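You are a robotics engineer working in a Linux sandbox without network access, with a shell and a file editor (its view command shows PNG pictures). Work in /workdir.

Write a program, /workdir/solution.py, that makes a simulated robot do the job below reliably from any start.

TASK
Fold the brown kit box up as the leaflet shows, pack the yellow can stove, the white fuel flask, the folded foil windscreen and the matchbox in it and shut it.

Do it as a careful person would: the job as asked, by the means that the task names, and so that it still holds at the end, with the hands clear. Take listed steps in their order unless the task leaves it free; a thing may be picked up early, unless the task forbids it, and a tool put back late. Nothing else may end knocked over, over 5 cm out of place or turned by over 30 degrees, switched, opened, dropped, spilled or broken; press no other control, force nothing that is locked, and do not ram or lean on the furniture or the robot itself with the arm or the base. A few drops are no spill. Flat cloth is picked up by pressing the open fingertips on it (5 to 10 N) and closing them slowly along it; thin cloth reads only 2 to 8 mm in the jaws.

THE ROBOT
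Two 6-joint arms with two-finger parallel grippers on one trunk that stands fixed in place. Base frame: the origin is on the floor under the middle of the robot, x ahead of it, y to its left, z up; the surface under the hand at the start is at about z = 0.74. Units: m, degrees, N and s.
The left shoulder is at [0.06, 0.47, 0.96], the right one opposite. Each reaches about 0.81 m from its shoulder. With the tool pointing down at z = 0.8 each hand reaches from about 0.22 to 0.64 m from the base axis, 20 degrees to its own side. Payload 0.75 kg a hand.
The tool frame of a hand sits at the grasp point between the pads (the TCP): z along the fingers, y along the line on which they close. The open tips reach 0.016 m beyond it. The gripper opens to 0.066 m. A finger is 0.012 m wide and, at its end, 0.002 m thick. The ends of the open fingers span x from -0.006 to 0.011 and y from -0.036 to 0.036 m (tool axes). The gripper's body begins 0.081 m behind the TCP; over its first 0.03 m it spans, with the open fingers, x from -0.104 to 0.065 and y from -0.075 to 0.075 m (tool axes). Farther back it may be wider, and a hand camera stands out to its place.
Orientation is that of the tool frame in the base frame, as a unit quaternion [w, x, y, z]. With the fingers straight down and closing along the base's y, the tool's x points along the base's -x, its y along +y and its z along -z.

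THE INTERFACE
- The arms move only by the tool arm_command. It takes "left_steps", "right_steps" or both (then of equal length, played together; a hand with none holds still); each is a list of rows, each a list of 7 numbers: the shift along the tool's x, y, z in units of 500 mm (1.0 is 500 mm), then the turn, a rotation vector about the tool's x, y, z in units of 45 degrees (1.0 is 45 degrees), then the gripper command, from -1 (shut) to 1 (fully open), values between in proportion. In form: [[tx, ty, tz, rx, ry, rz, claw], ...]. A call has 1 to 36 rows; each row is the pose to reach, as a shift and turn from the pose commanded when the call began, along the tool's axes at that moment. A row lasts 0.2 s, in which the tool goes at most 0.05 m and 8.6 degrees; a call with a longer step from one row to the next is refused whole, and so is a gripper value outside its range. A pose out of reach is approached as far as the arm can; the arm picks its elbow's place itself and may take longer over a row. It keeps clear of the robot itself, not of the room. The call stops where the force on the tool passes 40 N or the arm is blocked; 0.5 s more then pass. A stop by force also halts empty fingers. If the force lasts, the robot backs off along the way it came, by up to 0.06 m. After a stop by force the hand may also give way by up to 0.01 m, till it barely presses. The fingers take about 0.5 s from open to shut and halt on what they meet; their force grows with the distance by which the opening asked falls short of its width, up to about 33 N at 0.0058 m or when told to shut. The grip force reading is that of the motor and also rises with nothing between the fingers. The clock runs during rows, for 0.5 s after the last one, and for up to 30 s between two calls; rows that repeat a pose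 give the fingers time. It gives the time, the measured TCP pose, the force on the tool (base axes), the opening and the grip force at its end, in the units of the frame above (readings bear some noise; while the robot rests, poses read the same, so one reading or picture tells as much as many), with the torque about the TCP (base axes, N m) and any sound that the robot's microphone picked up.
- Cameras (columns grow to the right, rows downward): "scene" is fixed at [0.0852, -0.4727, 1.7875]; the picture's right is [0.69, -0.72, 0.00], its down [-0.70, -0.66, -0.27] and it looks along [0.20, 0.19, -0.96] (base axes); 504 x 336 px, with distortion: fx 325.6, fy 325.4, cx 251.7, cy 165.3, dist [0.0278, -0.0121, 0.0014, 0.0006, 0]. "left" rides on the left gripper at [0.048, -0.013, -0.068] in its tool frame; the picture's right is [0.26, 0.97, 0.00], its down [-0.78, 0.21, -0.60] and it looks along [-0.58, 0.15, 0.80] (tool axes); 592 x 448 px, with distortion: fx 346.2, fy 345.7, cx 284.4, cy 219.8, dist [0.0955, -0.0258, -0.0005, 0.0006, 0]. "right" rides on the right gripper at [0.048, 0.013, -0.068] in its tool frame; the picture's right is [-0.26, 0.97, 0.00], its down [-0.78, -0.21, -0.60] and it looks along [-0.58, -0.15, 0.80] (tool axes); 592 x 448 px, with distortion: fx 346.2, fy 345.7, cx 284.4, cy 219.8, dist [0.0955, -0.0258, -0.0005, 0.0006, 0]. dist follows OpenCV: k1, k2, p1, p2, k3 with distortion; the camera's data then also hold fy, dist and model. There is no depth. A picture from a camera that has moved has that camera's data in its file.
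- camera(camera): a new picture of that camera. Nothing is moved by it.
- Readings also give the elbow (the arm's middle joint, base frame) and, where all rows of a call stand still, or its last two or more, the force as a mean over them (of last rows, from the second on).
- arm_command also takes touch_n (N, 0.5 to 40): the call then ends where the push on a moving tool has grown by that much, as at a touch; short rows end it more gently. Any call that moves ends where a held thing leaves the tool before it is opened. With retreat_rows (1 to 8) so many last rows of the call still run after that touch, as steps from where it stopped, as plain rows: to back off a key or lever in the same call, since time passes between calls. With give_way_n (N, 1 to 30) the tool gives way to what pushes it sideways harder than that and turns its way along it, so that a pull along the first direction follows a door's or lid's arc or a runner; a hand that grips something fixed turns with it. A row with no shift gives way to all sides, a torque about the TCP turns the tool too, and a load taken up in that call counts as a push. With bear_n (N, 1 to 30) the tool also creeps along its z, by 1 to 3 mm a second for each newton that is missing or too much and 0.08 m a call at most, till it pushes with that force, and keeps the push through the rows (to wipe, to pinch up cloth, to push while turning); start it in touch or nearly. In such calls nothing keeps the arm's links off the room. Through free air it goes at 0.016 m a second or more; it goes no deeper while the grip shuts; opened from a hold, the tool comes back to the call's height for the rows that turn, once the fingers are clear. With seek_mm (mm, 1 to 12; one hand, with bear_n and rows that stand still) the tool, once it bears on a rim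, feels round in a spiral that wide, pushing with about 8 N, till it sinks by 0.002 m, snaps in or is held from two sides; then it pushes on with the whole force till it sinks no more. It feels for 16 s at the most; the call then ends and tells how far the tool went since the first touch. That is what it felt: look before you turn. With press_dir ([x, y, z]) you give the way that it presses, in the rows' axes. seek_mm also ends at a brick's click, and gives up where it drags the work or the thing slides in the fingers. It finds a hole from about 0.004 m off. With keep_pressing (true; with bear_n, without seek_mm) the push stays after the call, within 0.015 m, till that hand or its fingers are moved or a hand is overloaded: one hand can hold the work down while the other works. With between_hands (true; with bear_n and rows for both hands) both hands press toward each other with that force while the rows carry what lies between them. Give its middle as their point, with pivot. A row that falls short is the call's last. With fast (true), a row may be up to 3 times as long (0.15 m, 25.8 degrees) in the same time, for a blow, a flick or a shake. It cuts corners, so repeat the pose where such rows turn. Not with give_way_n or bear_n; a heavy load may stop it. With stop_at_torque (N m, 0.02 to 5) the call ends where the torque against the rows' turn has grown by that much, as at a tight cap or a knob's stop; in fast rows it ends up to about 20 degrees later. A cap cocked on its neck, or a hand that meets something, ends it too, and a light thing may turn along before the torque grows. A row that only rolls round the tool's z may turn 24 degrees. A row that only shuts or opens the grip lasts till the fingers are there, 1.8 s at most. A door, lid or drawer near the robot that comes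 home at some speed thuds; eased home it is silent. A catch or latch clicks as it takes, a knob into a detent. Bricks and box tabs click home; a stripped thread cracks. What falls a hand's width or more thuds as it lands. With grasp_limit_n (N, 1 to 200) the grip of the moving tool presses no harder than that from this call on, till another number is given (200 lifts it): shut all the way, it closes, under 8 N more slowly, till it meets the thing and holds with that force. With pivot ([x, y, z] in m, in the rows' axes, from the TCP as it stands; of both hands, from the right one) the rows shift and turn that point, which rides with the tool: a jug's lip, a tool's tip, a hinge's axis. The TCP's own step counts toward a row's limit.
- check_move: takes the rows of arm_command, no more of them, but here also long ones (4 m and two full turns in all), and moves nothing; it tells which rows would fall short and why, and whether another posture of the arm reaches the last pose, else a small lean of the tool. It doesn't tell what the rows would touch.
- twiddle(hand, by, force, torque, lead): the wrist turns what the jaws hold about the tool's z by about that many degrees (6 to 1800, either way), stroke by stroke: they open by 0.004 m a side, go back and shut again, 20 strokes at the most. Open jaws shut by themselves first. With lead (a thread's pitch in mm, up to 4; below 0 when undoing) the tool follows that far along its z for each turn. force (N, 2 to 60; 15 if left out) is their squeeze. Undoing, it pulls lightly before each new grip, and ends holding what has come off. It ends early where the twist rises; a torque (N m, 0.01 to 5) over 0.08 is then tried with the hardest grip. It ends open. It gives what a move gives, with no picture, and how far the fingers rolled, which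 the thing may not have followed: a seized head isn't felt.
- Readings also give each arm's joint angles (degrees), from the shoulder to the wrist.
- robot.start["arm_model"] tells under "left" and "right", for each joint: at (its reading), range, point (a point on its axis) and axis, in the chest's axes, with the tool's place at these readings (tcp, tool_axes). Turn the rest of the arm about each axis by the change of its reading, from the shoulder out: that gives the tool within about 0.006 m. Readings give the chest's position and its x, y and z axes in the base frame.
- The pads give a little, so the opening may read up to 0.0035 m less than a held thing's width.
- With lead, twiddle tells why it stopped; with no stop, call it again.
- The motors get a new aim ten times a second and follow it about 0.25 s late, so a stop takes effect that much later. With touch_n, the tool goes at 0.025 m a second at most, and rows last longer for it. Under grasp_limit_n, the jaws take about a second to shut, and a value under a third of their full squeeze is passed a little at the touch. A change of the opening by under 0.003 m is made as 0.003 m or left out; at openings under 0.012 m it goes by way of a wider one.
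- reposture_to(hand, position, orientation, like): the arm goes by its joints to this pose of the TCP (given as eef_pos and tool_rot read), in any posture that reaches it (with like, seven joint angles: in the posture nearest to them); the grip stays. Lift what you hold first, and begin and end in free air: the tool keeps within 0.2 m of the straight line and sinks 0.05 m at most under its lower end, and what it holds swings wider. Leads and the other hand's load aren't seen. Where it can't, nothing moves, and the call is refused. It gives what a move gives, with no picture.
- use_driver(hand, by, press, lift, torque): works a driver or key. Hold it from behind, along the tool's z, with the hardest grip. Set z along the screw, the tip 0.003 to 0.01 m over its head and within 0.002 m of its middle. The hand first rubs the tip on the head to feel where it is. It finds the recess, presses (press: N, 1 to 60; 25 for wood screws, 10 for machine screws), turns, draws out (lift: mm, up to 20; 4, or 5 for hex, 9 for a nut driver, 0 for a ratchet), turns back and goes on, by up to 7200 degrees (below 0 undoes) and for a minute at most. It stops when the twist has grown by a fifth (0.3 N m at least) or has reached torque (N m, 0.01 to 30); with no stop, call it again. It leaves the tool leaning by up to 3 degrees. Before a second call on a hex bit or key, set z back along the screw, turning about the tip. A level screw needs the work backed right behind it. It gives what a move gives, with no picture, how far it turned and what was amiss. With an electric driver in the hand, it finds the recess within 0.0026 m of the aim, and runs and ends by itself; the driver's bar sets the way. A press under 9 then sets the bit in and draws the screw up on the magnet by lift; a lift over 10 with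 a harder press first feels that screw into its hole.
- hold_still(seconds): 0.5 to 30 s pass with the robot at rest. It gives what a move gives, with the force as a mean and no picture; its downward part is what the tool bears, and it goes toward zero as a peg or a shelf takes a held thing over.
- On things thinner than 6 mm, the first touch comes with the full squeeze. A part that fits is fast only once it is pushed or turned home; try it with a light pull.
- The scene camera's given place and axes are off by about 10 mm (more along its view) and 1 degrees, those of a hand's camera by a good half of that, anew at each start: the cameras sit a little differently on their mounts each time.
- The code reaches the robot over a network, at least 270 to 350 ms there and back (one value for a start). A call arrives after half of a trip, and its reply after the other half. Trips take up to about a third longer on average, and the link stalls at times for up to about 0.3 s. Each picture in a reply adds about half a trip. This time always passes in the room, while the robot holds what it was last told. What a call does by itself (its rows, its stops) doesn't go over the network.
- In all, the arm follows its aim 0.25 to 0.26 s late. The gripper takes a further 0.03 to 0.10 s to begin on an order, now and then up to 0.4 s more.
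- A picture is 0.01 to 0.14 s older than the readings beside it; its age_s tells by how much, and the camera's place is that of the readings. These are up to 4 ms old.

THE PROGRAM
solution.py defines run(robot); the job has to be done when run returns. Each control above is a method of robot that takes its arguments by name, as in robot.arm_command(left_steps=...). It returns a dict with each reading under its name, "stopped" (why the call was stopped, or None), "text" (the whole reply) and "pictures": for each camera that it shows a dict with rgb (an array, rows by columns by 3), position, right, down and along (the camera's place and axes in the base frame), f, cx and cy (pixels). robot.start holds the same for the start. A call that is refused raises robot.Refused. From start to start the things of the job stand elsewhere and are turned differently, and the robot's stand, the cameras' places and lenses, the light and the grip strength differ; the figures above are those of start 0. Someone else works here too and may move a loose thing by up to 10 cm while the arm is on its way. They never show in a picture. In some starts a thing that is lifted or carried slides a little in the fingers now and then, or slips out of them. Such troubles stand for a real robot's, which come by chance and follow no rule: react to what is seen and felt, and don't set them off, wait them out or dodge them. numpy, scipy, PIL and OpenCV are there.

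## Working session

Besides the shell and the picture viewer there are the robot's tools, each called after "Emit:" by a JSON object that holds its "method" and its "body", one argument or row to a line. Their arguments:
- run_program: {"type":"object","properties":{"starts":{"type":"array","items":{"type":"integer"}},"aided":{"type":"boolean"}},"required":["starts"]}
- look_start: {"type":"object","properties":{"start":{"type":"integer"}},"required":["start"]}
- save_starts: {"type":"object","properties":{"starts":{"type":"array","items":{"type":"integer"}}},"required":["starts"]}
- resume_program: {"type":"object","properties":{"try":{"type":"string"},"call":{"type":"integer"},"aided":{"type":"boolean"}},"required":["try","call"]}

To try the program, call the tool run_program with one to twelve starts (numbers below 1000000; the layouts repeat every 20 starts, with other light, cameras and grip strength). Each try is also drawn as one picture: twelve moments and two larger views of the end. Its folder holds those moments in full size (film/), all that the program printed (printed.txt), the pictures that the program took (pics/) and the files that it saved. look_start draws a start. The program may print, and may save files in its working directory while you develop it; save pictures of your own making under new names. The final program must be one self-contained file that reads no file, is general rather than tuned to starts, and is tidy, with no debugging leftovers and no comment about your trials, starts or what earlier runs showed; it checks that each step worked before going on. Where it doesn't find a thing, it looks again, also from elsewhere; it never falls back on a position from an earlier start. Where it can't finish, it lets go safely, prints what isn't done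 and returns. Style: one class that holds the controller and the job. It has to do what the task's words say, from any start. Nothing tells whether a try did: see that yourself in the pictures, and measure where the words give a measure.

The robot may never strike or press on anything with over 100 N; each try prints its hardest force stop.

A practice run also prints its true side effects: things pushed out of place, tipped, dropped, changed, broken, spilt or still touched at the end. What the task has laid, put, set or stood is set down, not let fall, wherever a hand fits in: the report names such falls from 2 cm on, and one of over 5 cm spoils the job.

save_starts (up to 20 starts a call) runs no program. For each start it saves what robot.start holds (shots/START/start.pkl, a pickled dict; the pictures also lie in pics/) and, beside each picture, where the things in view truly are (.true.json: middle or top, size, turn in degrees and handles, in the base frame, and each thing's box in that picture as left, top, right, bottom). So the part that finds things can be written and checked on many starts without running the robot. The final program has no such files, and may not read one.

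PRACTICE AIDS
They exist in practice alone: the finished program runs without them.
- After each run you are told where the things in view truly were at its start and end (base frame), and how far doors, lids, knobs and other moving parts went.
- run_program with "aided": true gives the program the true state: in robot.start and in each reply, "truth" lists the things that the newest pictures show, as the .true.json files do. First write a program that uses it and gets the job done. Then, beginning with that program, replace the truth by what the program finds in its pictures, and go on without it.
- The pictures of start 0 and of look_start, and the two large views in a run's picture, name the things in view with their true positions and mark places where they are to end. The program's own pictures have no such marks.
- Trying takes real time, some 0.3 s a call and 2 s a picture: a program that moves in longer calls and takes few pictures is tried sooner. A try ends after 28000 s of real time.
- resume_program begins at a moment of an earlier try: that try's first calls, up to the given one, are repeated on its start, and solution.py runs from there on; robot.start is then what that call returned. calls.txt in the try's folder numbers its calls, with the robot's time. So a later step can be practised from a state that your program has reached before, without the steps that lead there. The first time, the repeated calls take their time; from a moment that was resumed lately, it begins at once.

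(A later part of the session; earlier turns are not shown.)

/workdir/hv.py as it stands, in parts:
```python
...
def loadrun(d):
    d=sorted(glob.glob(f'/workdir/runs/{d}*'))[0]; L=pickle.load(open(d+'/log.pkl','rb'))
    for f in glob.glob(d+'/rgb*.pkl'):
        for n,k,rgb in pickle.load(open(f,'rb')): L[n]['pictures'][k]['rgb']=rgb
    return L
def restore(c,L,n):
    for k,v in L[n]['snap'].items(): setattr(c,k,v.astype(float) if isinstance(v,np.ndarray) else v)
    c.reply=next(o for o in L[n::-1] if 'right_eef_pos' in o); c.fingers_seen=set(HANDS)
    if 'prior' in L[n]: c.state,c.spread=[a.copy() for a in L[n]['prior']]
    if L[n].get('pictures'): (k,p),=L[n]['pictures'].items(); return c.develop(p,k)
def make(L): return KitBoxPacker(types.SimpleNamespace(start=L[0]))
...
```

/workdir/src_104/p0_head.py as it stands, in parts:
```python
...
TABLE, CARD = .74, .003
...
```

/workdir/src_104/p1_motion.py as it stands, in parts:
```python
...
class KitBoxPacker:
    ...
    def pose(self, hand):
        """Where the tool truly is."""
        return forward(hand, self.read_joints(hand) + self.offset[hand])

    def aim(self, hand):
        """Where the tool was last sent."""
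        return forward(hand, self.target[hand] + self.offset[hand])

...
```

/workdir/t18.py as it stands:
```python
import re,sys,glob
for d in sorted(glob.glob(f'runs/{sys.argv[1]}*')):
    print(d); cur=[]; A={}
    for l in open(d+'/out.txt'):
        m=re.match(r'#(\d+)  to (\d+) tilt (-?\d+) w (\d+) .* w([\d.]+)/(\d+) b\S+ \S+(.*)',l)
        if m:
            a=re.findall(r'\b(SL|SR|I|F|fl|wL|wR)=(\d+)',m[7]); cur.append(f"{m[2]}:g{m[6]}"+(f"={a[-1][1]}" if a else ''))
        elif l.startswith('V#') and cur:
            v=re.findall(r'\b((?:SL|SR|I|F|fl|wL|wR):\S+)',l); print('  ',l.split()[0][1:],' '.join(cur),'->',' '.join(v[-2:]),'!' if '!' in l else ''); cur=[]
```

```bash
cd /workdir; cut -c1-120 runs/104_start131/out.txt | sed -n '10,22p'; cat > t24.py <<'EOF'
from hv import *
L=loadrun(sys.argv[1]); c=make(L); h=sys.argv[3] if len(sys.argv)>3 else 'right'
for n in eval(sys.argv[2]):
    o=L[n]
    if o['call']=='camera': continue
    restore(c,L,n); t=[t for t in o.get('truth',[]) if t['name']=='brown kit box']
    print(n,o['call'][:4],((c.aim(h)[0]-[0,0,TABLE])*1e3).round(),((c.pose(h)[0]-c.aim(h)[0])*1e3).round(),np.round(o[h+'_contact_force']),'push',-c.push[h][2].round(),'w%.1f'%(o[h+'_width']*1e3),t and t[0]['centre'][:2],(o['stopped'] or '')[:90])
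EOF
python3 t24.py 104_start131 'range(34,50)'; for s in 145 138; do echo; grep -E 'STEP|DONE' runs/104_start$s/out.txt | cut -c1-25 | tr '\n' ' '; echo; awk '/STEP close/{p=1} p' runs/104_start$s/out.txt | cut -c1-130; done
```

```text
V#27 l .93 p0,0,0 e0.2,-0.2,-0.1 
#29 STEP fold_sides e[-1 -1 -2] F[5 1 0] w65.9/0 b[322 -282]-21   
V#31 r .91 p0,0,0 e0.4,0.8,-0.0 
#40 slid e[-5 6 -12] F[-8 5 2] w0.0/26 b[322 -282]-21   
V#44 r .39 .38 .91 p108,-96,15 e0.6,0.3,-0.1 
#53 slid e[-12 4 -21] F[-9 3 2] w0.0/25 b[322 -282]-21   
V#57 r .35 .39 .90 p108,-97,15 e0.9,0.6,-0.1 
#66 slid e[-13 5 -22] F[-9 3 2] w0.0/26 b[322 -282]-21   
V#70 r .34 .35 .91 p108,-96,15 e0.7,0.8,-0.1 
#79 slid e[-14 5 -23] F[-7 4 2] w0.0/24 b[322 -282]-21   
V#83 r .36 .39 .91 p107,-97,15 e0.8,0.6,-0.1 
#92 slid e[-11 1 -16] F[-9 3 2] w0.0/26 b[322 -282]-21   
V#96 r .34 .37 .90 p108,-97,15 e1.0,0.7,-0.1 
34 arm_ [ 234. -516.   20.] [-2.  0. 41.] [0. 0. 2.] push 4.0 w0.0 [0.322, -0.282] 
35 arm_ [ 234. -516.   60.] [-1. -1. -0.] [ 0. -2.  4.] push 9.0 w0.0 [0.322, -0.282] 
36 arm_ [ 234. -516.   60.] [-1. -0. -0.] [ 1. -1.  5.] push 17.0 w0.0 [0.322, -0.282] 
37 arm_ [ 233. -516.   60.] [ 0.  0. -0.] [ 1. -2.  4.] push 7.0 w0.0 [0.322, -0.282] 
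38 arm_ [ 233. -516.   60.] [-0.  0. -0.] [ 0. -1.  4.] push 15.0 w0.0 [0.322, -0.282] 
39 arm_ [ 452. -660.   60.] [ -6.   5. -12.] [-7.  5.  2.] push 15.0 w0.0 [0.322, -0.282] 
40 arm_ [ 457. -666.   60.] [ -5.   6. -12.] [-8.  5.  2.] push 15.0 w0.0 [0.322, -0.282] 
41 arm_ [ 452. -660.  160.] [3. 3. 1.] [-0.  0. -5.] push -0.0 w0.0 [0.322, -0.282] 
42 arm_ [ 555. -270.  205.] [-1.  4.  2.] [-14.  -7.  -3.] push -0.0 w65.8 [0.322, -0.282] 
43 repo [ 555. -270.  205.] [-1.  1. -5.] [0. 0. 3.] push -0.0 w65.8 [0.322, -0.282] 
45 arm_ [ 234. -516.  120.] [ 1.  1. -1.] [ 6.  0. -1.] push -0.0 w0.0 [0.322, -0.282] 
46 arm_ [ 234. -516.   24.] [-3.  0. 42.] [1. 2. 4.] push -0.0 w0.0 [0.322, -0.282] 
47 arm_ [ 234. -516.   20.] [-3.  0. 45.] [1. 2. 3.] push 4.0 w0.0 [0.322, -0.282] 
48 arm_ [ 234. -516.   65.] [-2.  1. -2.] [-4.  1.  3.] push 9.0 w0.0 [0.322, -0.282] 
49 arm_ [ 234. -516.   65.] [-2.  1. -4.] [-0. -0.  2.] push 17.0 w0.0 [0.322, -0.282] 

#31 STEP fold_sides e[-3  #280 STEP fold_ears e[-0  #338 STEP fold_front e[0  #588 STEP fold_lid_edges  #880 STEP pack e[3 -1 -4] #1101 STEP close e[-1 -1  #1150 DONE e[-2 -2 -1] F[ 
#1101 STEP close e[-1 -1 -1] F[9 1 -1] w66.0/0 b[431 -394]4   
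V#1103 r .87 p3,-4,1 e1.8,-2.4,0.6 
#1108 shifted e[-2 0 -5] F[0 0 -5] w30.1/0 b[367 -287]-1 SL=90  
V#1110 r .86 p-2,-1,0 e-0.4,-4.9,0.9 
#1119 holding e[1 -1 3] F[5 -12 9] w1.8/33 b[372 -287]0   
V#1121 r .89 p-5,-5,-0 e-1.8,-3.5,0.4 
#1125 raised 40 e[-1 1 -3] F[-8 -2 -1] w2.2/14 b[373 -285]0 L=19 fl=91  
#1126 raised 76 e[-1 -0 -3] F[-7 -6 -4] w2.2/14 b[373 -286]0 T=79 eRB=86 L=24 fl=61  
#1127 raised 112 e[-1 -0 -1] F[-8 -9 0] w2.2/14 b[373 -285]1 eRB=89 L=23 fl=30  
#1131 released e[0 1 -1] F[1 -1 -4] w30.1/0 b[373 -285]1 eRB=84 L=9 fl=72  
V#1133 r .91 p-3,-5,-1 e0.4,-4.0,-0.2 
#1135 behind e[-1 0 -2] F[2 -0 3] w0.4/0 b[373 -285]1 B=38  
#1136 54 e[-1 -2 -3] F[-8 -3 2] w0.4/0 b[373 -285]1 eRB=90 L=52  
#1137 forked e[0 -1 -2] F[-7 -6 0] w64.5/0 b[373 -285]1   
#1138 tucked e[-1 2 0] F[-6 -5 1] w31.0/2 b[373 -285]1 L=59 fl=108  
#1139 left off e[-0 2 -0] F[-4 -3 1] w31.6/1 b[373 -285]0 SL=89 fl=106  
#1140 in e[-1 -0 -2] F[-7 -10 3] w21.1/3 b[373 -288]0 L=80 fl=128  
#1142 level e[-1 -1 -4] F[8 7 -3] w40.5/0 b[372 -290]1 L=84 fl=92  
#1143 down e[-1 -0 -1] F[1 1 4] w16.9/0 b[373 -297]1 L=92 fl=88  
#1145 off e[-1 1 -3] F[0 -2 -5] w16.9/0 b[372 -297]1   
V#1147 r .86 p1,8,-0 e-0.4,-5.4,0.3 L:96/92
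#1150 DONE e[-2 -2 -1] F[2 1 0] w66.0/0 b[372 -297]1 F=90 T=79 I=100 SR=89 SL=89 eRF=90 eRB=90 B=88 L=92 wL=95 wR=94 fl=88  

#32 STEP fold_sides e[-3  #253 STEP fold_ears e[1 - #319 STEP fold_front e[0  #538 STEP fold_lid_edges  #814 STEP pack e[-0 -1 -1 #932 STEP close e[0 -2 -4 #982 DONE e[-0 -2 -4] F[- 
#932 STEP close e[0 -2 -4] F[8 2 -1] w65.9/0 b[435 -379]3   
V#934 r .85 .84 .84 p4,3,0 e3.5,2.6,0.5 
#939 shifted e[-1 -3 -8] F[-0 0 -5] w30.0/0 b[373 -283]-1   
V#941 r .86 p2,7,1 e3.8,3.4,0.3 
#948 holding e[9 -6 23] F[0 0 18] w0.0/24 b[382 -319]0   
V#950 r .68 .70 .89 p-5,39,-1 e3.8,1.8,0.3 
#954 raised 40 e[-1 -2 -2] F[0 -2 -6] w2.1/14 b[382 -319]0 L=18 fl=90  
#955 raised 76 e[-1 -2 -5] F[-7 -5 -3] w2.1/14 b[382 -320]0 TILT4 eRF=91 L=51 fl=58  
#956 raised 112 e[1 -2 -4] F[-8 -8 -2] w2.3/15 b[382 -319]1 TILT4 fl=24  
#960 released e[1 1 -3] F[-0 -1 -5] w30.2/0 b[382 -318]1 L=24 fl=65  
V#962 r .88 p4,1,-1 e3.8,1.1,-0.6 L:25
#964 behind e[-2 -1 -4] F[1 -2 3] w0.0/26 b[382 -318]0 B=28  
#965 54 e[-1 -3 -5] F[1 -1 3] w0.0/26 b[382 -318]1 L=52  
#966 forked e[0 -0 -3] F[-6 -5 1] w64.5/0 b[382 -318]1 fl=71  
#967 tucked e[-1 2 -2] F[-7 -4 1] w31.3/2 b[382 -318]1 L=62 fl=107  
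#968 left off e[-1 3 -2] F[-4 -2 2] w31.7/1 b[379 -318]0 fl=105  
#970 in e[3 2 7] F[-7 -8 3] w20.8/4 b[381 -323]-1 L=77 fl=119  
#973 level e[2 2 4] F[7 6 -3] w40.9/0 b[381 -326]-1 L=83 fl=92  
#974 down e[2 3 6] F[1 2 4] w17.2/0 b[381 -328]-1 T=84 L=90 fl=90  
#976 off e[1 2 4] F[0 0 -5] w17.4/0 b[381 -328]-1   
V#979 r .79 .88 p5,11,1 e5.5,2.7,-0.2 L:90/90
#982 DONE e[-0 -2 -4] F[-1 0 1] w65.9/0 b[381 -328]-1 F=90 T=84 I=95 SR=89 SL=89 eRF=90 eRB=89 B=88 L=90 wL=91 wR=93 fl=89  
```

View /workdir/runs/104_start131/film.png

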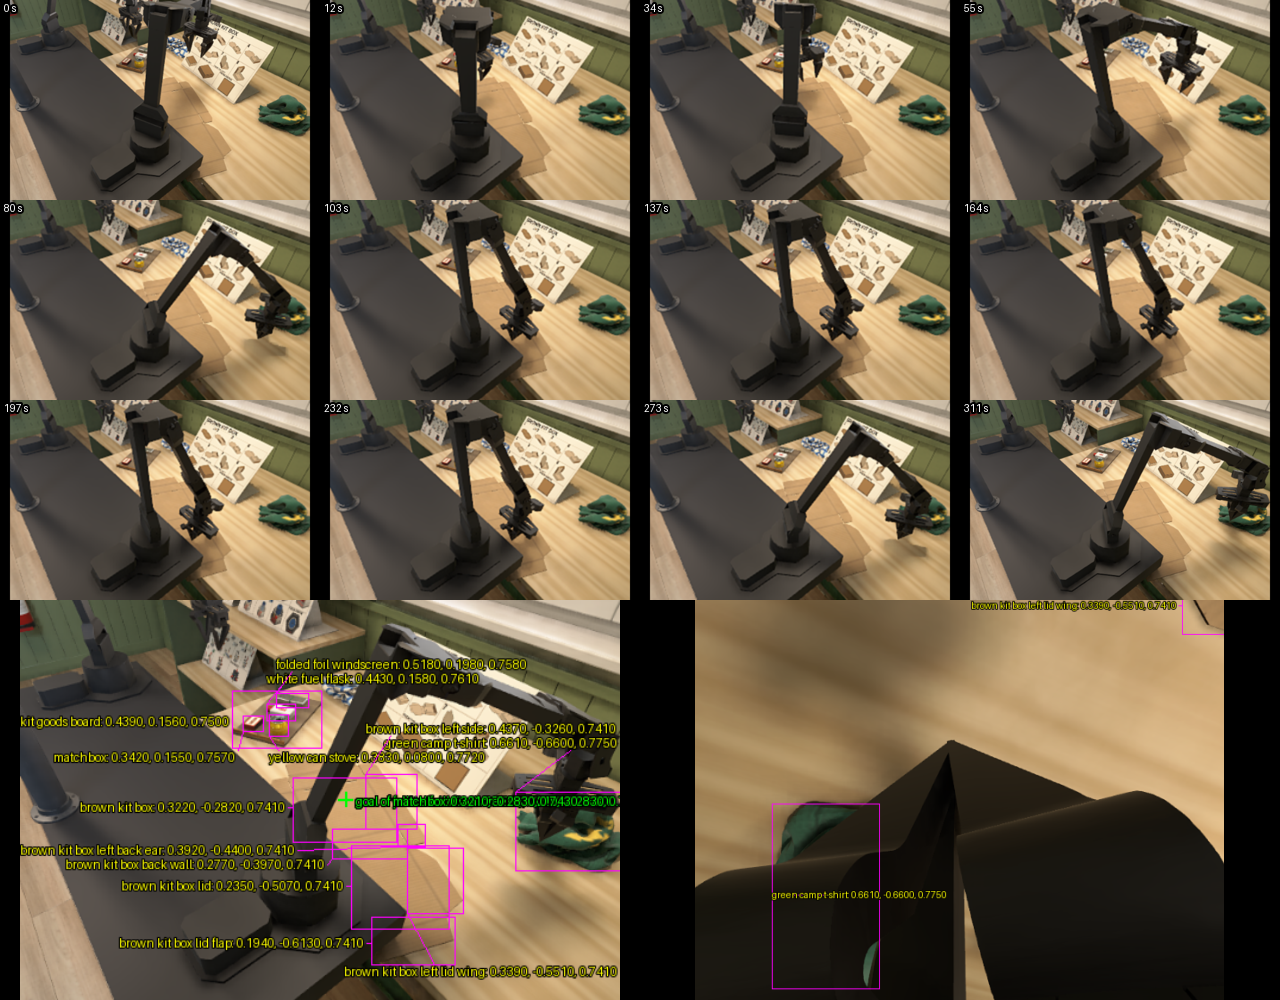

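```bash
cd /workdir && python3 t24.py 104_start138 'range(942,949)' left; python3 t24.py 104_start145 'range(1111,1120)' left; python3 t24.py 104_start138 'range(968,972)'; python3 t18.py 104 | sed -E 's/ +/ /g' | awk '{printf "%s |", $0} NR%2==0{print ""}' | sed -E 's/:g/g/g' | cut -c1-220;  for f in runs/104*/out.txt; do echo -n "${f:5:12} "; grep -E 'swept|pressed e|latched' $f | sed -E 's/^#[0-9]+ swept ([0-9]+) e\[\S+ \S+ (\S+)\] F\[\S+ \S+ (\S+)\].*/\2\/\3/; s/.*latched.*/|/; s/.*pressed.*/OK/' | tr '\n' ' '; echo; done
```

```text
942 arm_ [330. 300. 220.] [-1.  2. -1.] [ 1. -1. -1.] push -0.0 w65.7 [0.373, -0.283] 
943 arm_ [ 278. -166.  137.] [-3. -1. -3.] [-6. 10.  3.] push -0.0 w50.0 [0.373, -0.283] 
944 arm_ [ 278. -166.   97.] [-3.  0. -3.] [ 0. -1.  4.] push -0.0 w50.0 [0.373, -0.283] 
945 arm_ [ 278. -166.   97.] [ 0. -1. -0.] [-4.  6. -0.] push -0.0 w50.0 [0.373, -0.283] 
946 arm_ [ 277. -218.   49.] [ 8. -5. 23.] [-5. 14. 12.] push -0.0 w49.8 [0.382, -0.318] 
947 arm_ [ 277. -218.   49.] [ 9. -6. 23.] [ 1.  1. 10.] push -0.0 w0.0 [0.382, -0.319] 
948 arm_ [ 277. -218.   49.] [ 9. -6. 23.] [ 0.  0. 18.] push 10.0 w0.0 [0.382, -0.319] 
1111 arm_ [330. 300. 220.] [-0.  3. -2.] [ 1. -0.  0.] push -0.0 w65.7 [0.367, -0.287] 
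1112 arm_ [ 275. -169.  137.] [-4. -1. -3.] [-7. 12.  3.] push -0.0 w49.6 [0.367, -0.287] 
1113 arm_ [ 275. -169.   97.] [-5. -1. -3.] [ 0. -2.  3.] push -0.0 w49.6 [0.367, -0.287] 
1114 arm_ [ 275. -169.   97.] [-2.  1. -5.] [  3. -10.  -2.] push -0.0 w49.6 [0.367, -0.287] 
1115 arm_ [ 275. -169.   97.] [-1.  1. -4.] [-2.  2. -3.] push -0.0 w49.6 [0.367, -0.287] 
1116 arm_ [ 275. -169.   97.] [ 1. -0. -2.] [ 4. -8. -5.] push -0.0 w49.6 [0.367, -0.287] 
1117 arm_ [ 276. -221.   49.] [3. 1. 4.] [-7. 17.  4.] push -0.0 w49.6 [0.367, -0.287] 
1118 arm_ [ 276. -221.   49.] [ 1. -1.  4.] [-6. 14.  4.] push -0.0 w1.9 [0.372, -0.287] 
1119 arm_ [ 276. -221.   49.] [ 1. -1.  3.] [  5. -12.   9.] push 10.0 w1.8 [0.372, -0.287] 
968 arm_ [ 382. -272.  156.] [-1.  3. -2.] [-4. -2.  2.] push -0.0 w31.7 [0.379, -0.318] 
969 arm_ [ 381. -240.   86.] [-0. -4. 13.] [-0.  0.  0.] push -0.0 w21.0 [0.379, -0.324] stopped in row 8 (right hand): the held thing left the tool; the commanded pose is now the
970 arm_ [ 381. -240.   86.] [3. 2. 7.] [-7. -8.  3.] push -0.0 w20.8 [0.381, -0.323] 
971 arm_ [ 381. -240.   86.] [3. 2. 7.] [-5. -6.  3.] push -0.0 w21.0 [0.381, -0.323] 
runs/104_start131 |runs/104_start138 |
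 #67 0g8=2 15g8=16 30g0=5 -> SL:5/5  | #93 0g8=6 15g8=21 30g9=35 44g9=45 -> SL:22/22  |
 #110 42g8=43 62g3=56 77g6=63 -> SL:33/33  | #130 53g5=64 73g2=81 93g0=96 112g0=110 127g0=123 142g1=130 -> SL:77/78  |
 #160 96g0=101 116g0=119 130g2=136 145g5=137 160g7=141 -> SL:87/86  | #193 0g8=2 10g9=12 30g8=30 44g10=40 -> SR:20/20  |
 #208 39g8=38 58g7=54 73g8=64 -> SR:37/35  | #226 56g1=67 75g0=85 94g0=98 114g0=117 128g0=128 142g4=134 -> SR:79/80  |
 #246 98g0=102 117g0=119 132g0=132 146g4=137 160g5 -> SR:82/82  | #345 0g9 10g8=8 30g8=19 45g8=37 -> I:11/18  |
 #360 30g8=32 50g4=43 64g5=54 -> I:24/29  | #375 44g3=54 63g1=70 78g0=83 -> I:45/47  |
 #393 64g2=65 84g1=82 103g0=100 123g0=117 138g0=135 152g1=147 -> I:86/88  | #410 106g0=109 125g0=125 145g0=140 165g6=155 -> I:93/93  |
 #426 18g10=15 33g0=109 -> F:7/7  | #448 24g9=21 39g9=95 53g10=85 -> F:22/21  |
 #463 38g5=35 53g2=47 68g3=84 -> F:34/32  | #479 55g3=82 74g0=82 88g0=89 102g4 -> F:51/52  |
 #571 0g8=2 15g8=17 30g0=3 -> fl:5/3  | #596 0g8=4 15g8=20 30g9=34 45g6=44 -> fl:21/21  |
 #611 41g9=42 60g5=60 80g0=72 -> fl:37/39  | #629 57g3=73 76g2=86 96g0=103 116g0=123 135g0=147 150g0=154 -> fl:90/92  |
 #651 0g9=2 6g8=8 26g0=2 -> wL:0/2  | #680 0g9=4 5g9=10 25g8=28 45g9=42 -> wL:18/21  |
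 #699 38g9=40 57g5=59 77g2=67 97g6=64 117g17=70 137g18=72 151g17=74 -> wL:36/40  | #725 57g5=73 76g4=85 96g2=103 115g0=121 135g1=139 154g0=152 -> wL:89/88  |
 #741 108g0=111 127g0=125 146g0=139 165g7=156 -> wL:93/92  | #780 0g9=2 13g10=12 32g10=29 46g9=40 -> wR:12/19  |
 #795 32g8=38 52g6=56 71g6=71 -> wR:36/39  | #814 55g1=80 75g0=95 94g0=109 114g0=128 133g0=151 148g3=156 -> wR:95/93  |
runs/104_start145 | #75 0g10=2 15g0 -> SL:2/0  |
 #99 0g9 15g9=16 30g0=7 -> SL:9/7  | #124 0g8=8 15g9=23 30g8=38 45g7=45 -> SL:22/22  |
 #141 42g9=42 56g8=57 71g4=58 -> SL:29/29  | #174 49g8=49 69g3=66 89g15=70 108g8=72 128g19=75 143g17=77 -> SL:40/40  |
 #194 60g4=71 79g3=85 99g0=104 114g0=117 129g5=134 144g6 -> SL:82/81  | #214 101g0=106 121g0=124 140g4=138 160g7=142 -> SL:87/87  |
 #247 0g9=2 15g9=17 30g8=30 45g10=41 -> SR:20/20  | #262 40g8=39 55g8=53 70g7=65 -> SR:37/34  |
 #280 56g3=67 76g0=84 95g0=98 114g0=116 129g1=132 143g7=136 -> SR:89/80  | #364 0g9=2 10g8=8 30g8=19 45g0=5 -> I:4/5  |
 #391 0g10=6 19g9=15 34g8=23 49g8=38 -> I:7/17  | #415 0g9=19 17g8=27 36g9=42 51g2=55 -> I:27/31  |
 #438 46g3=55 65g1=71 80g0=85 -> I:46/49  | #456 65g2=66 85g0=85 104g0=102 124g0=121 138g0=139 153g0=147 -> I:92/88  |
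 #474 18g10=90 33g8=94 48g0=113 -> F:7/6  | #489 23g8=21 38g9=91 53g13=96 -> F:20/19  |
 #505 37g3=35 52g1=47 67g6=86 -> F:33/32  | #525 54g3=63 73g0=79 88g0=91 102g5=84 -> F:51/50  |
 #617 0g7 0g7=3 10g6=11 29g0 -> fl:-1/1  | #639 0g9=3 5g8=9 25g9=27 45g0=12 -> fl:12/12  |
 #656 32g8=32 52g5=50 67g0=25 -> fl:21/25  | #682 41g8=46 61g4=67 80g0=82 100g0=96 119g0=115 134g0=127 148g1=136 -> fl:81/82  |
 #699 100g0=104 120g0=121 135g0=135 150g0=148 165g6=162 -> fl:93/96  | #721 0g10=2 7g9=8 26g0=5 -> wL:2/5  |
 #745 0g9=7 10g8=16 30g9=34 45g9=45 -> wL:18/23  | #771 37g9=42 51g5=57 66g2=66 81g0=49 -> wL:33/35  |
 #790 52g8=63 71g2=78 90g0=90 110g0=111 124g0=124 138g2=137 153g1=146 -> wL:88/88  | #813 107g0=112 126g0=128 146g0=144 165g0=155 -> wL:96/95  |
 #844 0g9=2 8g8=8 28g7=26 48g10=41 -> wR:15/20  | #860 35g9=39 49g10=53 64g8=66 78g8=75 -> wR:35/41  |
 #880 55g2=83 74g0=98 94g0=111 113g0=132 132g0=157 147g7 -> wR:95/94  |
104_start131 
104_start138 -4/-2 3/11 0/6 | OK 
104_start145 -3/-2 4/13 2/9 | OK 
```

```bash
cd /workdir && wc -l src/*.py && cat mk.sh && cat e30.py && cat x_hg.py | head -50 && cat src/p0_head.py
```

```text
   82 src/d_log.py
  120 src/p0_head.py
  184 src/p0b_sight.py
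  202 src/p1_motion.py
  312 src/p2_vision.py
  106 src/p3_goods.py
  243 src/p4_fold.py
  125 src/p5_front.py
  165 src/p6_pack.py
  143 src/p7_lid.py
 1682 total
#!/bin/bash
cd /workdir; cat src/p[0-8]*.py src/d_log.py x_hg.py $1 > solution.py; python3 -c "import ast;ast.parse(open('solution.py').read())"
def job(c):
    c.tips=lambda t:None
    c.calibrate(); c.started=True
    for f in (c.fold_sides,c.fold_ears,c.fold_front,c.fold_lid_edges,c.pack,c.close):
        c.say('STEP '+f.__name__); f()
    c.park('right'); c.wait(20); c.robot.camera(camera='scene'); c.robot.shown={}; c.say('DONE'); print('done')
class Hg:
    """hinge helper: H point, n outward, a axis"""
    def __init__(s,c,H,n,flip=1):
        o,B=c.tbox(); s.H=o+B@np.array(H); s.n=B@np.array(n,float); s.a=np.cross(s.n,Z); s.R0=tool_frame(-Z,flip*s.n)
    def tip(s,d,z,phi,off):   # the point 'off' outward of the tool axis at the tips goes to (d,z) from the hinge
        Q=rot(s.a,phi); R=Q@s.R0
        return s.H+s.n*d+Z*z-Q@(s.n*off-Z*TIP),R
    def pol(s,th,r,phi,off): return s.tip(r*np.cos(np.radians(th)),r*np.sin(np.radians(th)),phi,off)
    def face(s,th,r): return s.pol(th,r,th-90,0)
def arc(f,a,b): return [f(t) for t in np.linspace(a,b,int(abs(b-a)/5)+2)]
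OFF={17:([1.66,.04,-.31,-3.89,.5,1.74],[-.28,1.23,-1.24,1.26,1.06,.57]),6:([-.93,-.26,-.09,1.64,1.38,-1.55],[.07,.25,.12,-.29,-1.56,.28]),12:([-.63,-.25,-.04,1.13,.16,-1.5],[-.73,.72,-.21,1.32,-1.22,-1.5])}
def known(c,n): c.state[12:18],c.state[:6]=OFF[n]
def auto(c):
    import itertools
    p=np.array(c.robot.start['right_eef_pos']); n=min(POS,key=lambda k:np.linalg.norm(p-POS[k])); known(c,n)
POS={6: [0.3341, -0.1132, 1.0238], 12: [0.4149, -0.2472, 1.0274], 17: [0.3967, -0.2802, 1.0192]}
"""Fold a roll-end mailer box, pack four goods in it and shut it."""
import itertools
import re

import cv2
import numpy as np
from scipy.ndimage import gaussian_filter1d
from scipy.spatial.transform import Rotation

# ---- arms: waist, shoulder, elbow, forearm roll, wrist pitch, tool roll (degrees)
HANDS = ('left', 'right')
OTHER = {'left': 'right', 'right': 'left'}
SHOULDER = {'left': np.array([.06, .47, .96]), 'right': np.array([.06, -.47, .96])}
MIRROR = {'left': np.array([-1, 1, 1, -1, 1, -1]), 'right': np.ones(6)}
UPPER, FORE, HAND = np.hypot(.06, .3), .3, .1998
BEND = np.degrees(np.arctan2(.06, .3))
Q_LOW = np.array([-170, -95, 24, -168, -100, -168])
Q_HIGH = np.array([170, 67, 172, 168, 122, 168])
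FRICTION = np.array([.2, .52, .5, .14, .15, .3])     # how far each joint trails its command
STIFFNESS = np.array([1.4, 4.5, 4., .4, .8, .3])     # N m per degree
OPEN, TIP = .066, .0165
TABLE, CARD = .74, .003
STAND = .183                                         # the hands stay farther ahead than this
BOARD = (.17, .28, .009)
# where the box lies (x, y, yaw) for work on its walls, on its lid, and with both hands
WALL_PLACE, LID_PLACE, MEETING_PLACE = (.43, -.385, -4), (.4, -.385, 3), (.372, -.277, 0)
# and so that a fingertip beside the near side or the near wing is clear of the table's edge
SIDE_PLACE, WING_PLACE = (.452, -.385, -8), (.428, -.385, 2)
MAX_TILT, PIN, GRIP, DRAG = 42, 23, 10, .00025
CARRY = TABLE + .105
FORK = .055                                          # where along the front wall the right hand works
PARK = {'left': np.array([.33, .30, .96]), 'right': np.array([.36, -.47, .96])}
# length, width and height of each good, and the force to grip it with
GOODS = {'stove': ((.058, .058, .045), 10), 'flask': ((.086, .046, .024), 8),
         'matchbox': ((.053, .036, .017), 4), 'windscreen': ((.095, .04, .018), 4)}
BERTHS = {'stove': (-.048, -.04), 'flask': (.033, -.042), 'windscreen': (.03, .036), 'matchbox': (-.053, .036)}
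# two rounds of views over the table: the point looked at, the bearing and the lean
SURVEYS = [[(.4, .2, -90, -20), (.4, .1, -120, -20), (.35, .05, -30, -10), (.35, .25, 0, -20)],
           [(.5, .2, -30, 0), (.48, .05, -50, 0), (.35, .15, -60, 0), (.35, -.05, -75, 0)]]
BODY = np.array([[.06, 0, -.055], *itertools.product((-.104, -.05, 0, .065), (-.075, -.025, .025, .075), [-.081])])
DOWN = np.diag([-1., 1., -1.])
X, Y, Z = np.eye(3)


def rot(axis, degrees):
    c, s = np.cos(np.radians(degrees)), np.sin(np.radians(degrees))
    x, y, z = axis
    k = np.array([[0, -z, y], [z, 0, -x], [-y, x, 0]])
    return np.eye(3) + s * k + (1 - c) * k @ k


def from_rotvec(v):
    return Rotation.from_rotvec(v).as_matrix()


def to_rotvec(m):
    return Rotation.from_matrix(m).as_rotvec()


def unit(v):
    return np.asarray(v, float) / np.linalg.norm(v)


def tool_frame(along, closing):
    """Tool axes from the direction of the fingers and the line on which they close."""
    z = unit(along)
    y = unit(closing - z * np.dot(closing, z))
    return np.array([np.cross(y, z), y, z]).T


def links(hand, q):
    """Tool pose, and a point and the axis of each joint."""
    a = rot(Z, q[0])
    elbow = SHOULDER[hand] + a @ rot(Y, q[1]) @ [.06, 0, .3]
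    b = a @ rot(Y, q[1] + q[2] - 90)
    wrist = elbow + b[:, 0] * FORE
    c = b @ rot(X, q[3]) @ rot(Y, q[4])
    axes = c @ rot(X, q[5]) @ rot(Y, 90)
    return (wrist + axes[:, 2] * HAND, axes,
            np.array([SHOULDER[hand], SHOULDER[hand], elbow, wrist, wrist, wrist]),
            np.array([a[:, 2], a[:, 1], a[:, 1], b[:, 0], c[:, 1], c[:, 0]]))


def forward(hand, q):
    return links(hand, q)[:2]


def inverse(hand, p, axes, near=None):
    """Joint angles for a tool pose; a pose beyond reach shows as a straight elbow."""
    w = p - axes[:, 2] * HAND - SHOULDER[hand]
    d = np.clip(np.linalg.norm(w), .02, UPPER + FORE - 1e-5)
    waist = np.degrees(np.arctan2(w[1], w[0]))
    inner = np.degrees(np.arccos((UPPER ** 2 + FORE ** 2 - d * d) / (2 * UPPER * FORE)))
    lift = np.degrees(np.arccos((UPPER ** 2 + d * d - FORE ** 2) / (2 * UPPER * d)))
    shoulder = 90 - np.degrees(np.arctan2(w[2], np.hypot(w[0], w[1]))) - lift - BEND
    elbow = 180 - inner + BEND
    m = (rot(Z, waist) @ rot(Y, shoulder + elbow - 90)).T @ axes @ rot(Y, -90)
    wrist = np.degrees([np.arctan2(m[1, 0], -m[2, 0]), np.arccos(np.clip(m[0, 0], -1, 1)),
                        np.arctan2(m[0, 1], m[0, 2])])
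    if near is not None:
        both = np.array([wrist, wrist * [1, -1, 1] + [180, 0, 180]])
        both = (both - near[3:] + 180) % 360 - 180 + near[3:]
        wrist = both[np.abs(both - near[3:]).sum(1).argmin()]
    return np.array([waist, shoulder, elbow, *wrist])


def joint_margin(q):
    return np.minimum(q - Q_LOW, Q_HIGH - q).min(-1)


def gravity_sag(hand, q):
    """How far the joints hang below their command."""
    _, axes, points, joint_axes = links(hand, q)
    masses = [((points[1] + points[2]) / 2, .8, 1), ((points[2] + points[3]) / 2, .9, 2),
              (points[3] + axes[:, 2] * .09, .9, 5)]
    torque = np.array([sum(joint_axes[j] @ np.cross(c - points[j], -9.8 * m * Z)
                           for c, m, last in masses if j <= last) for j in range(6)])
    return torque * [0, .08, .15, .7, .25, 0]
```

```bash
cd /workdir && cat src/p0b_sight.py
```

```text
# ---- the box: x across it, y toward its front wall
def mirrored(outline, signs=(-1, 1)):
    return [(x * signs[0], y * signs[1]) for x, y in outline[::-1]]


def whole(half):
    return half + mirrored(half)


SIDE = [(.0965, -.0935), (.149, -.0935), (.149, .0935), (.0965, .0935)]
EAR = [(.147, .0935), (.147, .131), (.136, .1512), (.1, .1512), (.1, .0935)]
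WING = [(.092, -.327), (.1345, -.3095), (.1345, -.204), (.128, -.188), (.118, -.173), (.106, -.1615), (.092, -.155)]
SLOT = [(.035, .0876), (.035, .0924), (.0716, .0924), (.0716, .0876)]
# each panel's parent, and its outline on the flat blank, anticlockwise from one end of its crease to the other
PANELS = {
    'floor': (None, whole([(.0965, -.0965), (.0965, .0965)])),
    'far side': ('floor', SIDE),
    'near side': ('floor', mirrored(SIDE)),
    'far front ear': ('far side', EAR),
    'far back ear': ('far side', mirrored(EAR, (1, -1))),
    'near front ear': ('near side', mirrored(EAR)),
    'near back ear': ('near side', mirrored(mirrored(EAR, (1, -1)))),
    'front wall': ('floor', whole([(.097, .0965), (.097, .1495)])),
    'wall top': ('front wall', whole([(.097, .1495), (.0925, .156)])),
    'inner wall': ('wall top', whole([(.0925, .156), (.0895, .206), (.069, .206), (.067, .2088), (.039, .2088),
                                      (.037, .206)])),
    'back wall': ('floor', whole([(-.097, -.0965), (-.097, -.1495)])),
    'lid': ('back wall', whole([(-.092, -.1495), (-.092, -.332)])),
    'far wing': ('lid', WING),
    'near wing': ('lid', mirrored(WING)),
    'flap': ('lid', whole([(-.086, -.332), (-.0755, -.3775)]))}
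NAMES = list(PANELS)
OUTLINES = [np.pad(outline, ((0, 0), (0, 1))) for _, outline in PANELS.values()]
# the outline of an open finger as the hand's camera sees it, in tool axes
FINGER = np.array([[-.0133, .0333, -.0348], [-.0015, .0327, .0151], [.008, .0337, .0167], [.0177, .0521, -.0293]])

# ---- what is estimated from pictures: for each hand its joint offsets and how its camera sits,
# the play in the pose of one picture, the box's place (x, y, yaw) and the angle of each panel to its parent
ARM = {'left': slice(0, 12), 'right': slice(12, 24)}
PLAY, PLACE, FOLDS = slice(24, 30), slice(30, 33), slice(33, 48)
ARM_SPREAD = np.array([1.5, 1, 1, 2.5, 2, 2, .005, .005, .005, .6, .6, .6])
PLAY_SPREAD = np.array([.0006, .0006, .0006, .1, .1, .1])


def family(name):
    """The numbers of a panel and of all that hang on it."""
    return [NAMES.index(name)] + [i for child in NAMES if PANELS[child][0] == name for i in family(child)]


def half_planes(outline):
    """Eight rows (a, b, c) such that ax + by + c tells how far outside the outline's hull a point is."""
    hull = cv2.convexHull(np.float32(outline[:, :2]))[:, 0].astype(float)
    normals = np.array([unit([y, -x]) for x, y in np.roll(hull, -1, 0) - hull])
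    return np.resize(np.c_[normals, -(normals * hull).sum(1)], (8, 3))


HULLS = np.array([half_planes(outline) for outline in OUTLINES])


def blank_marks(spacing=.005):
    """Points along the blank's cut edges and creases: panel, place, direction, and whether on a crease."""
    marks = []
    slots = [(0, np.pad(slot, ((0, 0), (0, 1)))) for slot in (SLOT, mirrored(SLOT))]
    for panel, outline in list(enumerate(OUTLINES))[1:] + slots:
        for i, (a, b) in enumerate(zip(np.roll(outline, 1, 0), outline)):
            crease, along = panel > 0 and i == 0, unit(b - a)
            n = int(np.linalg.norm(b - a) / spacing / (1 + crease) - .2)
            for p in a + (b - a) * (np.arange(n)[:, None] + .5) / max(n, 1):
                beyond = p + np.cross(along, Z) * .0005 + Z
                if crease or NAMES[panel] in ('floor', 'inner wall') or (HULLS @ beyond).max(1).min() > 0:
                    marks.append((panel, p, along, crease))
    return [np.array(column) for column in zip(*marks)]


MARK_PANEL, MARK_PLACE, MARK_ALONG, MARK_CREASE = blank_marks()


def panel_frames(state):
    """For each panel the turn and the shift that bring it from the flat blank to where it is."""
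    x, y, yaw = state[PLACE]
    turns, shifts = [rot(Z, yaw)], [np.array([x, y, TABLE + CARD / 2])]
    for name, outline, angle in zip(NAMES[1:], OUTLINES[1:], state[FOLDS][1:]):
        parent = NAMES.index(PANELS[name][0])
        turns.append(turns[parent] @ rot(unit(outline[0] - outline[-1]), angle))
        shifts.append(shifts[parent] + (turns[parent] - turns[-1]) @ outline[0])
    return np.array(turns), np.array(shifts)


def hidden(points, owners, frames, eye):
    """Which points have a panel other than their own between them and the eye."""
    turns, shifts = frames
    start = (points - shifts[:, None]) @ turns
    ray = unit_rows(eye - points) @ turns
    distance = -start[..., 2] / np.where(np.abs(ray[..., 2]) < 1e-6, 1e-6, ray[..., 2])
    hit = start + ray * distance[..., None] + Z
    return (((hit @ HULLS.transpose(0, 2, 1)).max(2) < .001) & (distance > .003)
            & (np.arange(len(turns))[:, None] != owners)).any(0)


def unit_rows(rows):
    return rows / np.maximum(np.linalg.norm(rows, axis=-1, keepdims=True), 1e-9)


def project(picture, camera, points):
    """Pixels of points; those out of the lens's field land far outside the picture."""
    eye, axes = camera
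    x, y, z = np.moveaxis((points - eye) @ axes, -1, 0)
    x, y = x / np.maximum(z, 1e-4), y / np.maximum(z, 1e-4)
    k1, k2, p1, p2, _ = picture['dist']
    r2 = np.minimum(x * x + y * y, 2)
    radial = 1 + k1 * r2 + k2 * r2 * r2
    u = picture['f'] * (x * radial + 2 * p1 * x * y + p2 * (r2 + 2 * x * x)) + picture['cx']
    v = picture['fy'] * (y * radial + p1 * (r2 + 2 * y * y) + 2 * p2 * x * y) + picture['cy']
    return np.stack([u, v], -1).clip(-1e4, 1e4)


def sample(image, pixels):
    flat = np.float32(pixels).reshape(len(pixels), -1, 2)
    return cv2.remap(image, flat, None, cv2.INTER_LINEAR).reshape(pixels.shape[:-1] + image.shape[2:])


def tones(rgb):
    """Brightness, redness and yellowness, as logarithms, so that shade leaves the last two alone."""
    r, g, b = np.moveaxis(np.log(cv2.GaussianBlur(np.float32(rgb), (0, 0), .6) + 6), -1, 0)
    return np.dstack([.3 * r + .5 * g + .2 * b, r - g, g - b])


def edge_peaks(picture, pixels, normals, kinds, widths, reach):
    """Along each normal, the places that look like the expected edge: a step (kind 0), the dark band of
    a cut (1) or a crease (2). Returns their offsets and weights, and where the picture is not covered."""
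    offsets = np.arange(-reach - 8, reach + 9)
    line = pixels[:, None] + offsets[:, None] * normals[:, None]
    strip = line[:, :, None] + np.arange(-3, 4, 1.5)[:, None] * (normals[:, ::-1] * [1, -1])[:, None, None]
    profile = sample(picture['tones'], strip).mean(2)
    slope = gaussian_filter1d(profile, 1.1, axis=1, order=1) - .8 * gaussian_filter1d(profile, 3.5, axis=1, order=1)
    step = np.linalg.norm(slope * [1, 2.5, 1], axis=2)
    light = gaussian_filter1d(profile[..., 0], .9, axis=1)
    aside = np.round(widths / 2 + 2).clip(2, 7).astype(int)[:, None]
    flanks = [np.take_along_axis(light, (np.arange(len(offsets)) + s * aside).clip(0, len(offsets) - 1), 1) for s in (-1, 1)]
    valley = np.minimum(*flanks) - light
    strength = np.choose(kinds[:, None], [step / .012, np.maximum(valley / .05, step / .06), valley / .025])[:, 7:-7]
    free = sample(picture['free'], line[:, 8:-8]) > .99
    before, here, after = strength[:, :-2], strength[:, 1:-1].clip(0), strength[:, 2:]
    peak = (here > before) & (here >= after) & free
    where = offsets[8:-8] + np.where(peak, .5 * (after - before) / np.maximum(2 * here - before - after, 1e-6), 0)
    return where, peak * here ** 3 / (1 + here ** 3), free


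def edge_odds(where, weight, free, shift, blur):
    """For each peak, how much it speaks for an edge at that shift, against the clutter along its normal."""
    clutter = (weight.sum(1, keepdims=True) + .8) / (free.sum(1, keepdims=True) + 40)
    return .7 * weight * np.exp(-.5 * ((where - shift[:, None]) / blur) ** 2) / (2.5 * blur * clutter)


# ---- the goods and their board: the coloured parts of each (colour, outline, lowest and highest point), the top last
def oblong(x0, x1, half_width):
    return np.array([[x, y, 0] for x in (x0, x1) for y in (-half_width, half_width)])


def disc(radius):
    return np.array([rot(Z, angle) @ X * radius for angle in range(0, 360, 18)])


LOOKS = {'stove': [('yellow', disc(.028), .003, .036), ('pale', disc(.024), .045, .045)],
         'flask': [('red', oblong(.025, .043, .009), .006, .019), ('pale', oblong(-.042, .025, .021), .005, .023)],
         'windscreen': [('pale', oblong(-.046, .046, .018), .006, .018), ('green', oblong(-.002, .002, .018), .018, .018)],
         'matchbox': [('red', oblong(-.0265, .0265, .018), .015, .017), ('cream', oblong(-.022, .022, .0145), .017, .017)],
         'board': [('dull', oblong(-BOARD[0] / 2, BOARD[0] / 2, BOARD[1] / 2), BOARD[2], BOARD[2])]}


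def colour_map(colour, light, red, yellow):
    """How much each pixel is of that colour, from how much lighter it is than the table and how much
    redder and yellower than the card."""
    def ramp(values, none, full):
        return np.clip((values - none) / (full - none), 0, 1)

    return {'pale': lambda: ramp(red + yellow, -.26, -.38) * ramp(yellow, -.6, -.45) * ramp(red, -.45, -.35),
            'red': lambda: ramp(red, .15, .5),
            'cream': lambda: ramp(red, .3, .05),
            'yellow': lambda: ramp(yellow, .4, .9),
            'green': lambda: ramp(red - yellow, -.05, -.3) * ramp(red, -.2, -.3),
            'dull': lambda: np.maximum(ramp(yellow + .2 * light, -.1, -.18), ramp(red + yellow, .3, .6))}[colour]()
```

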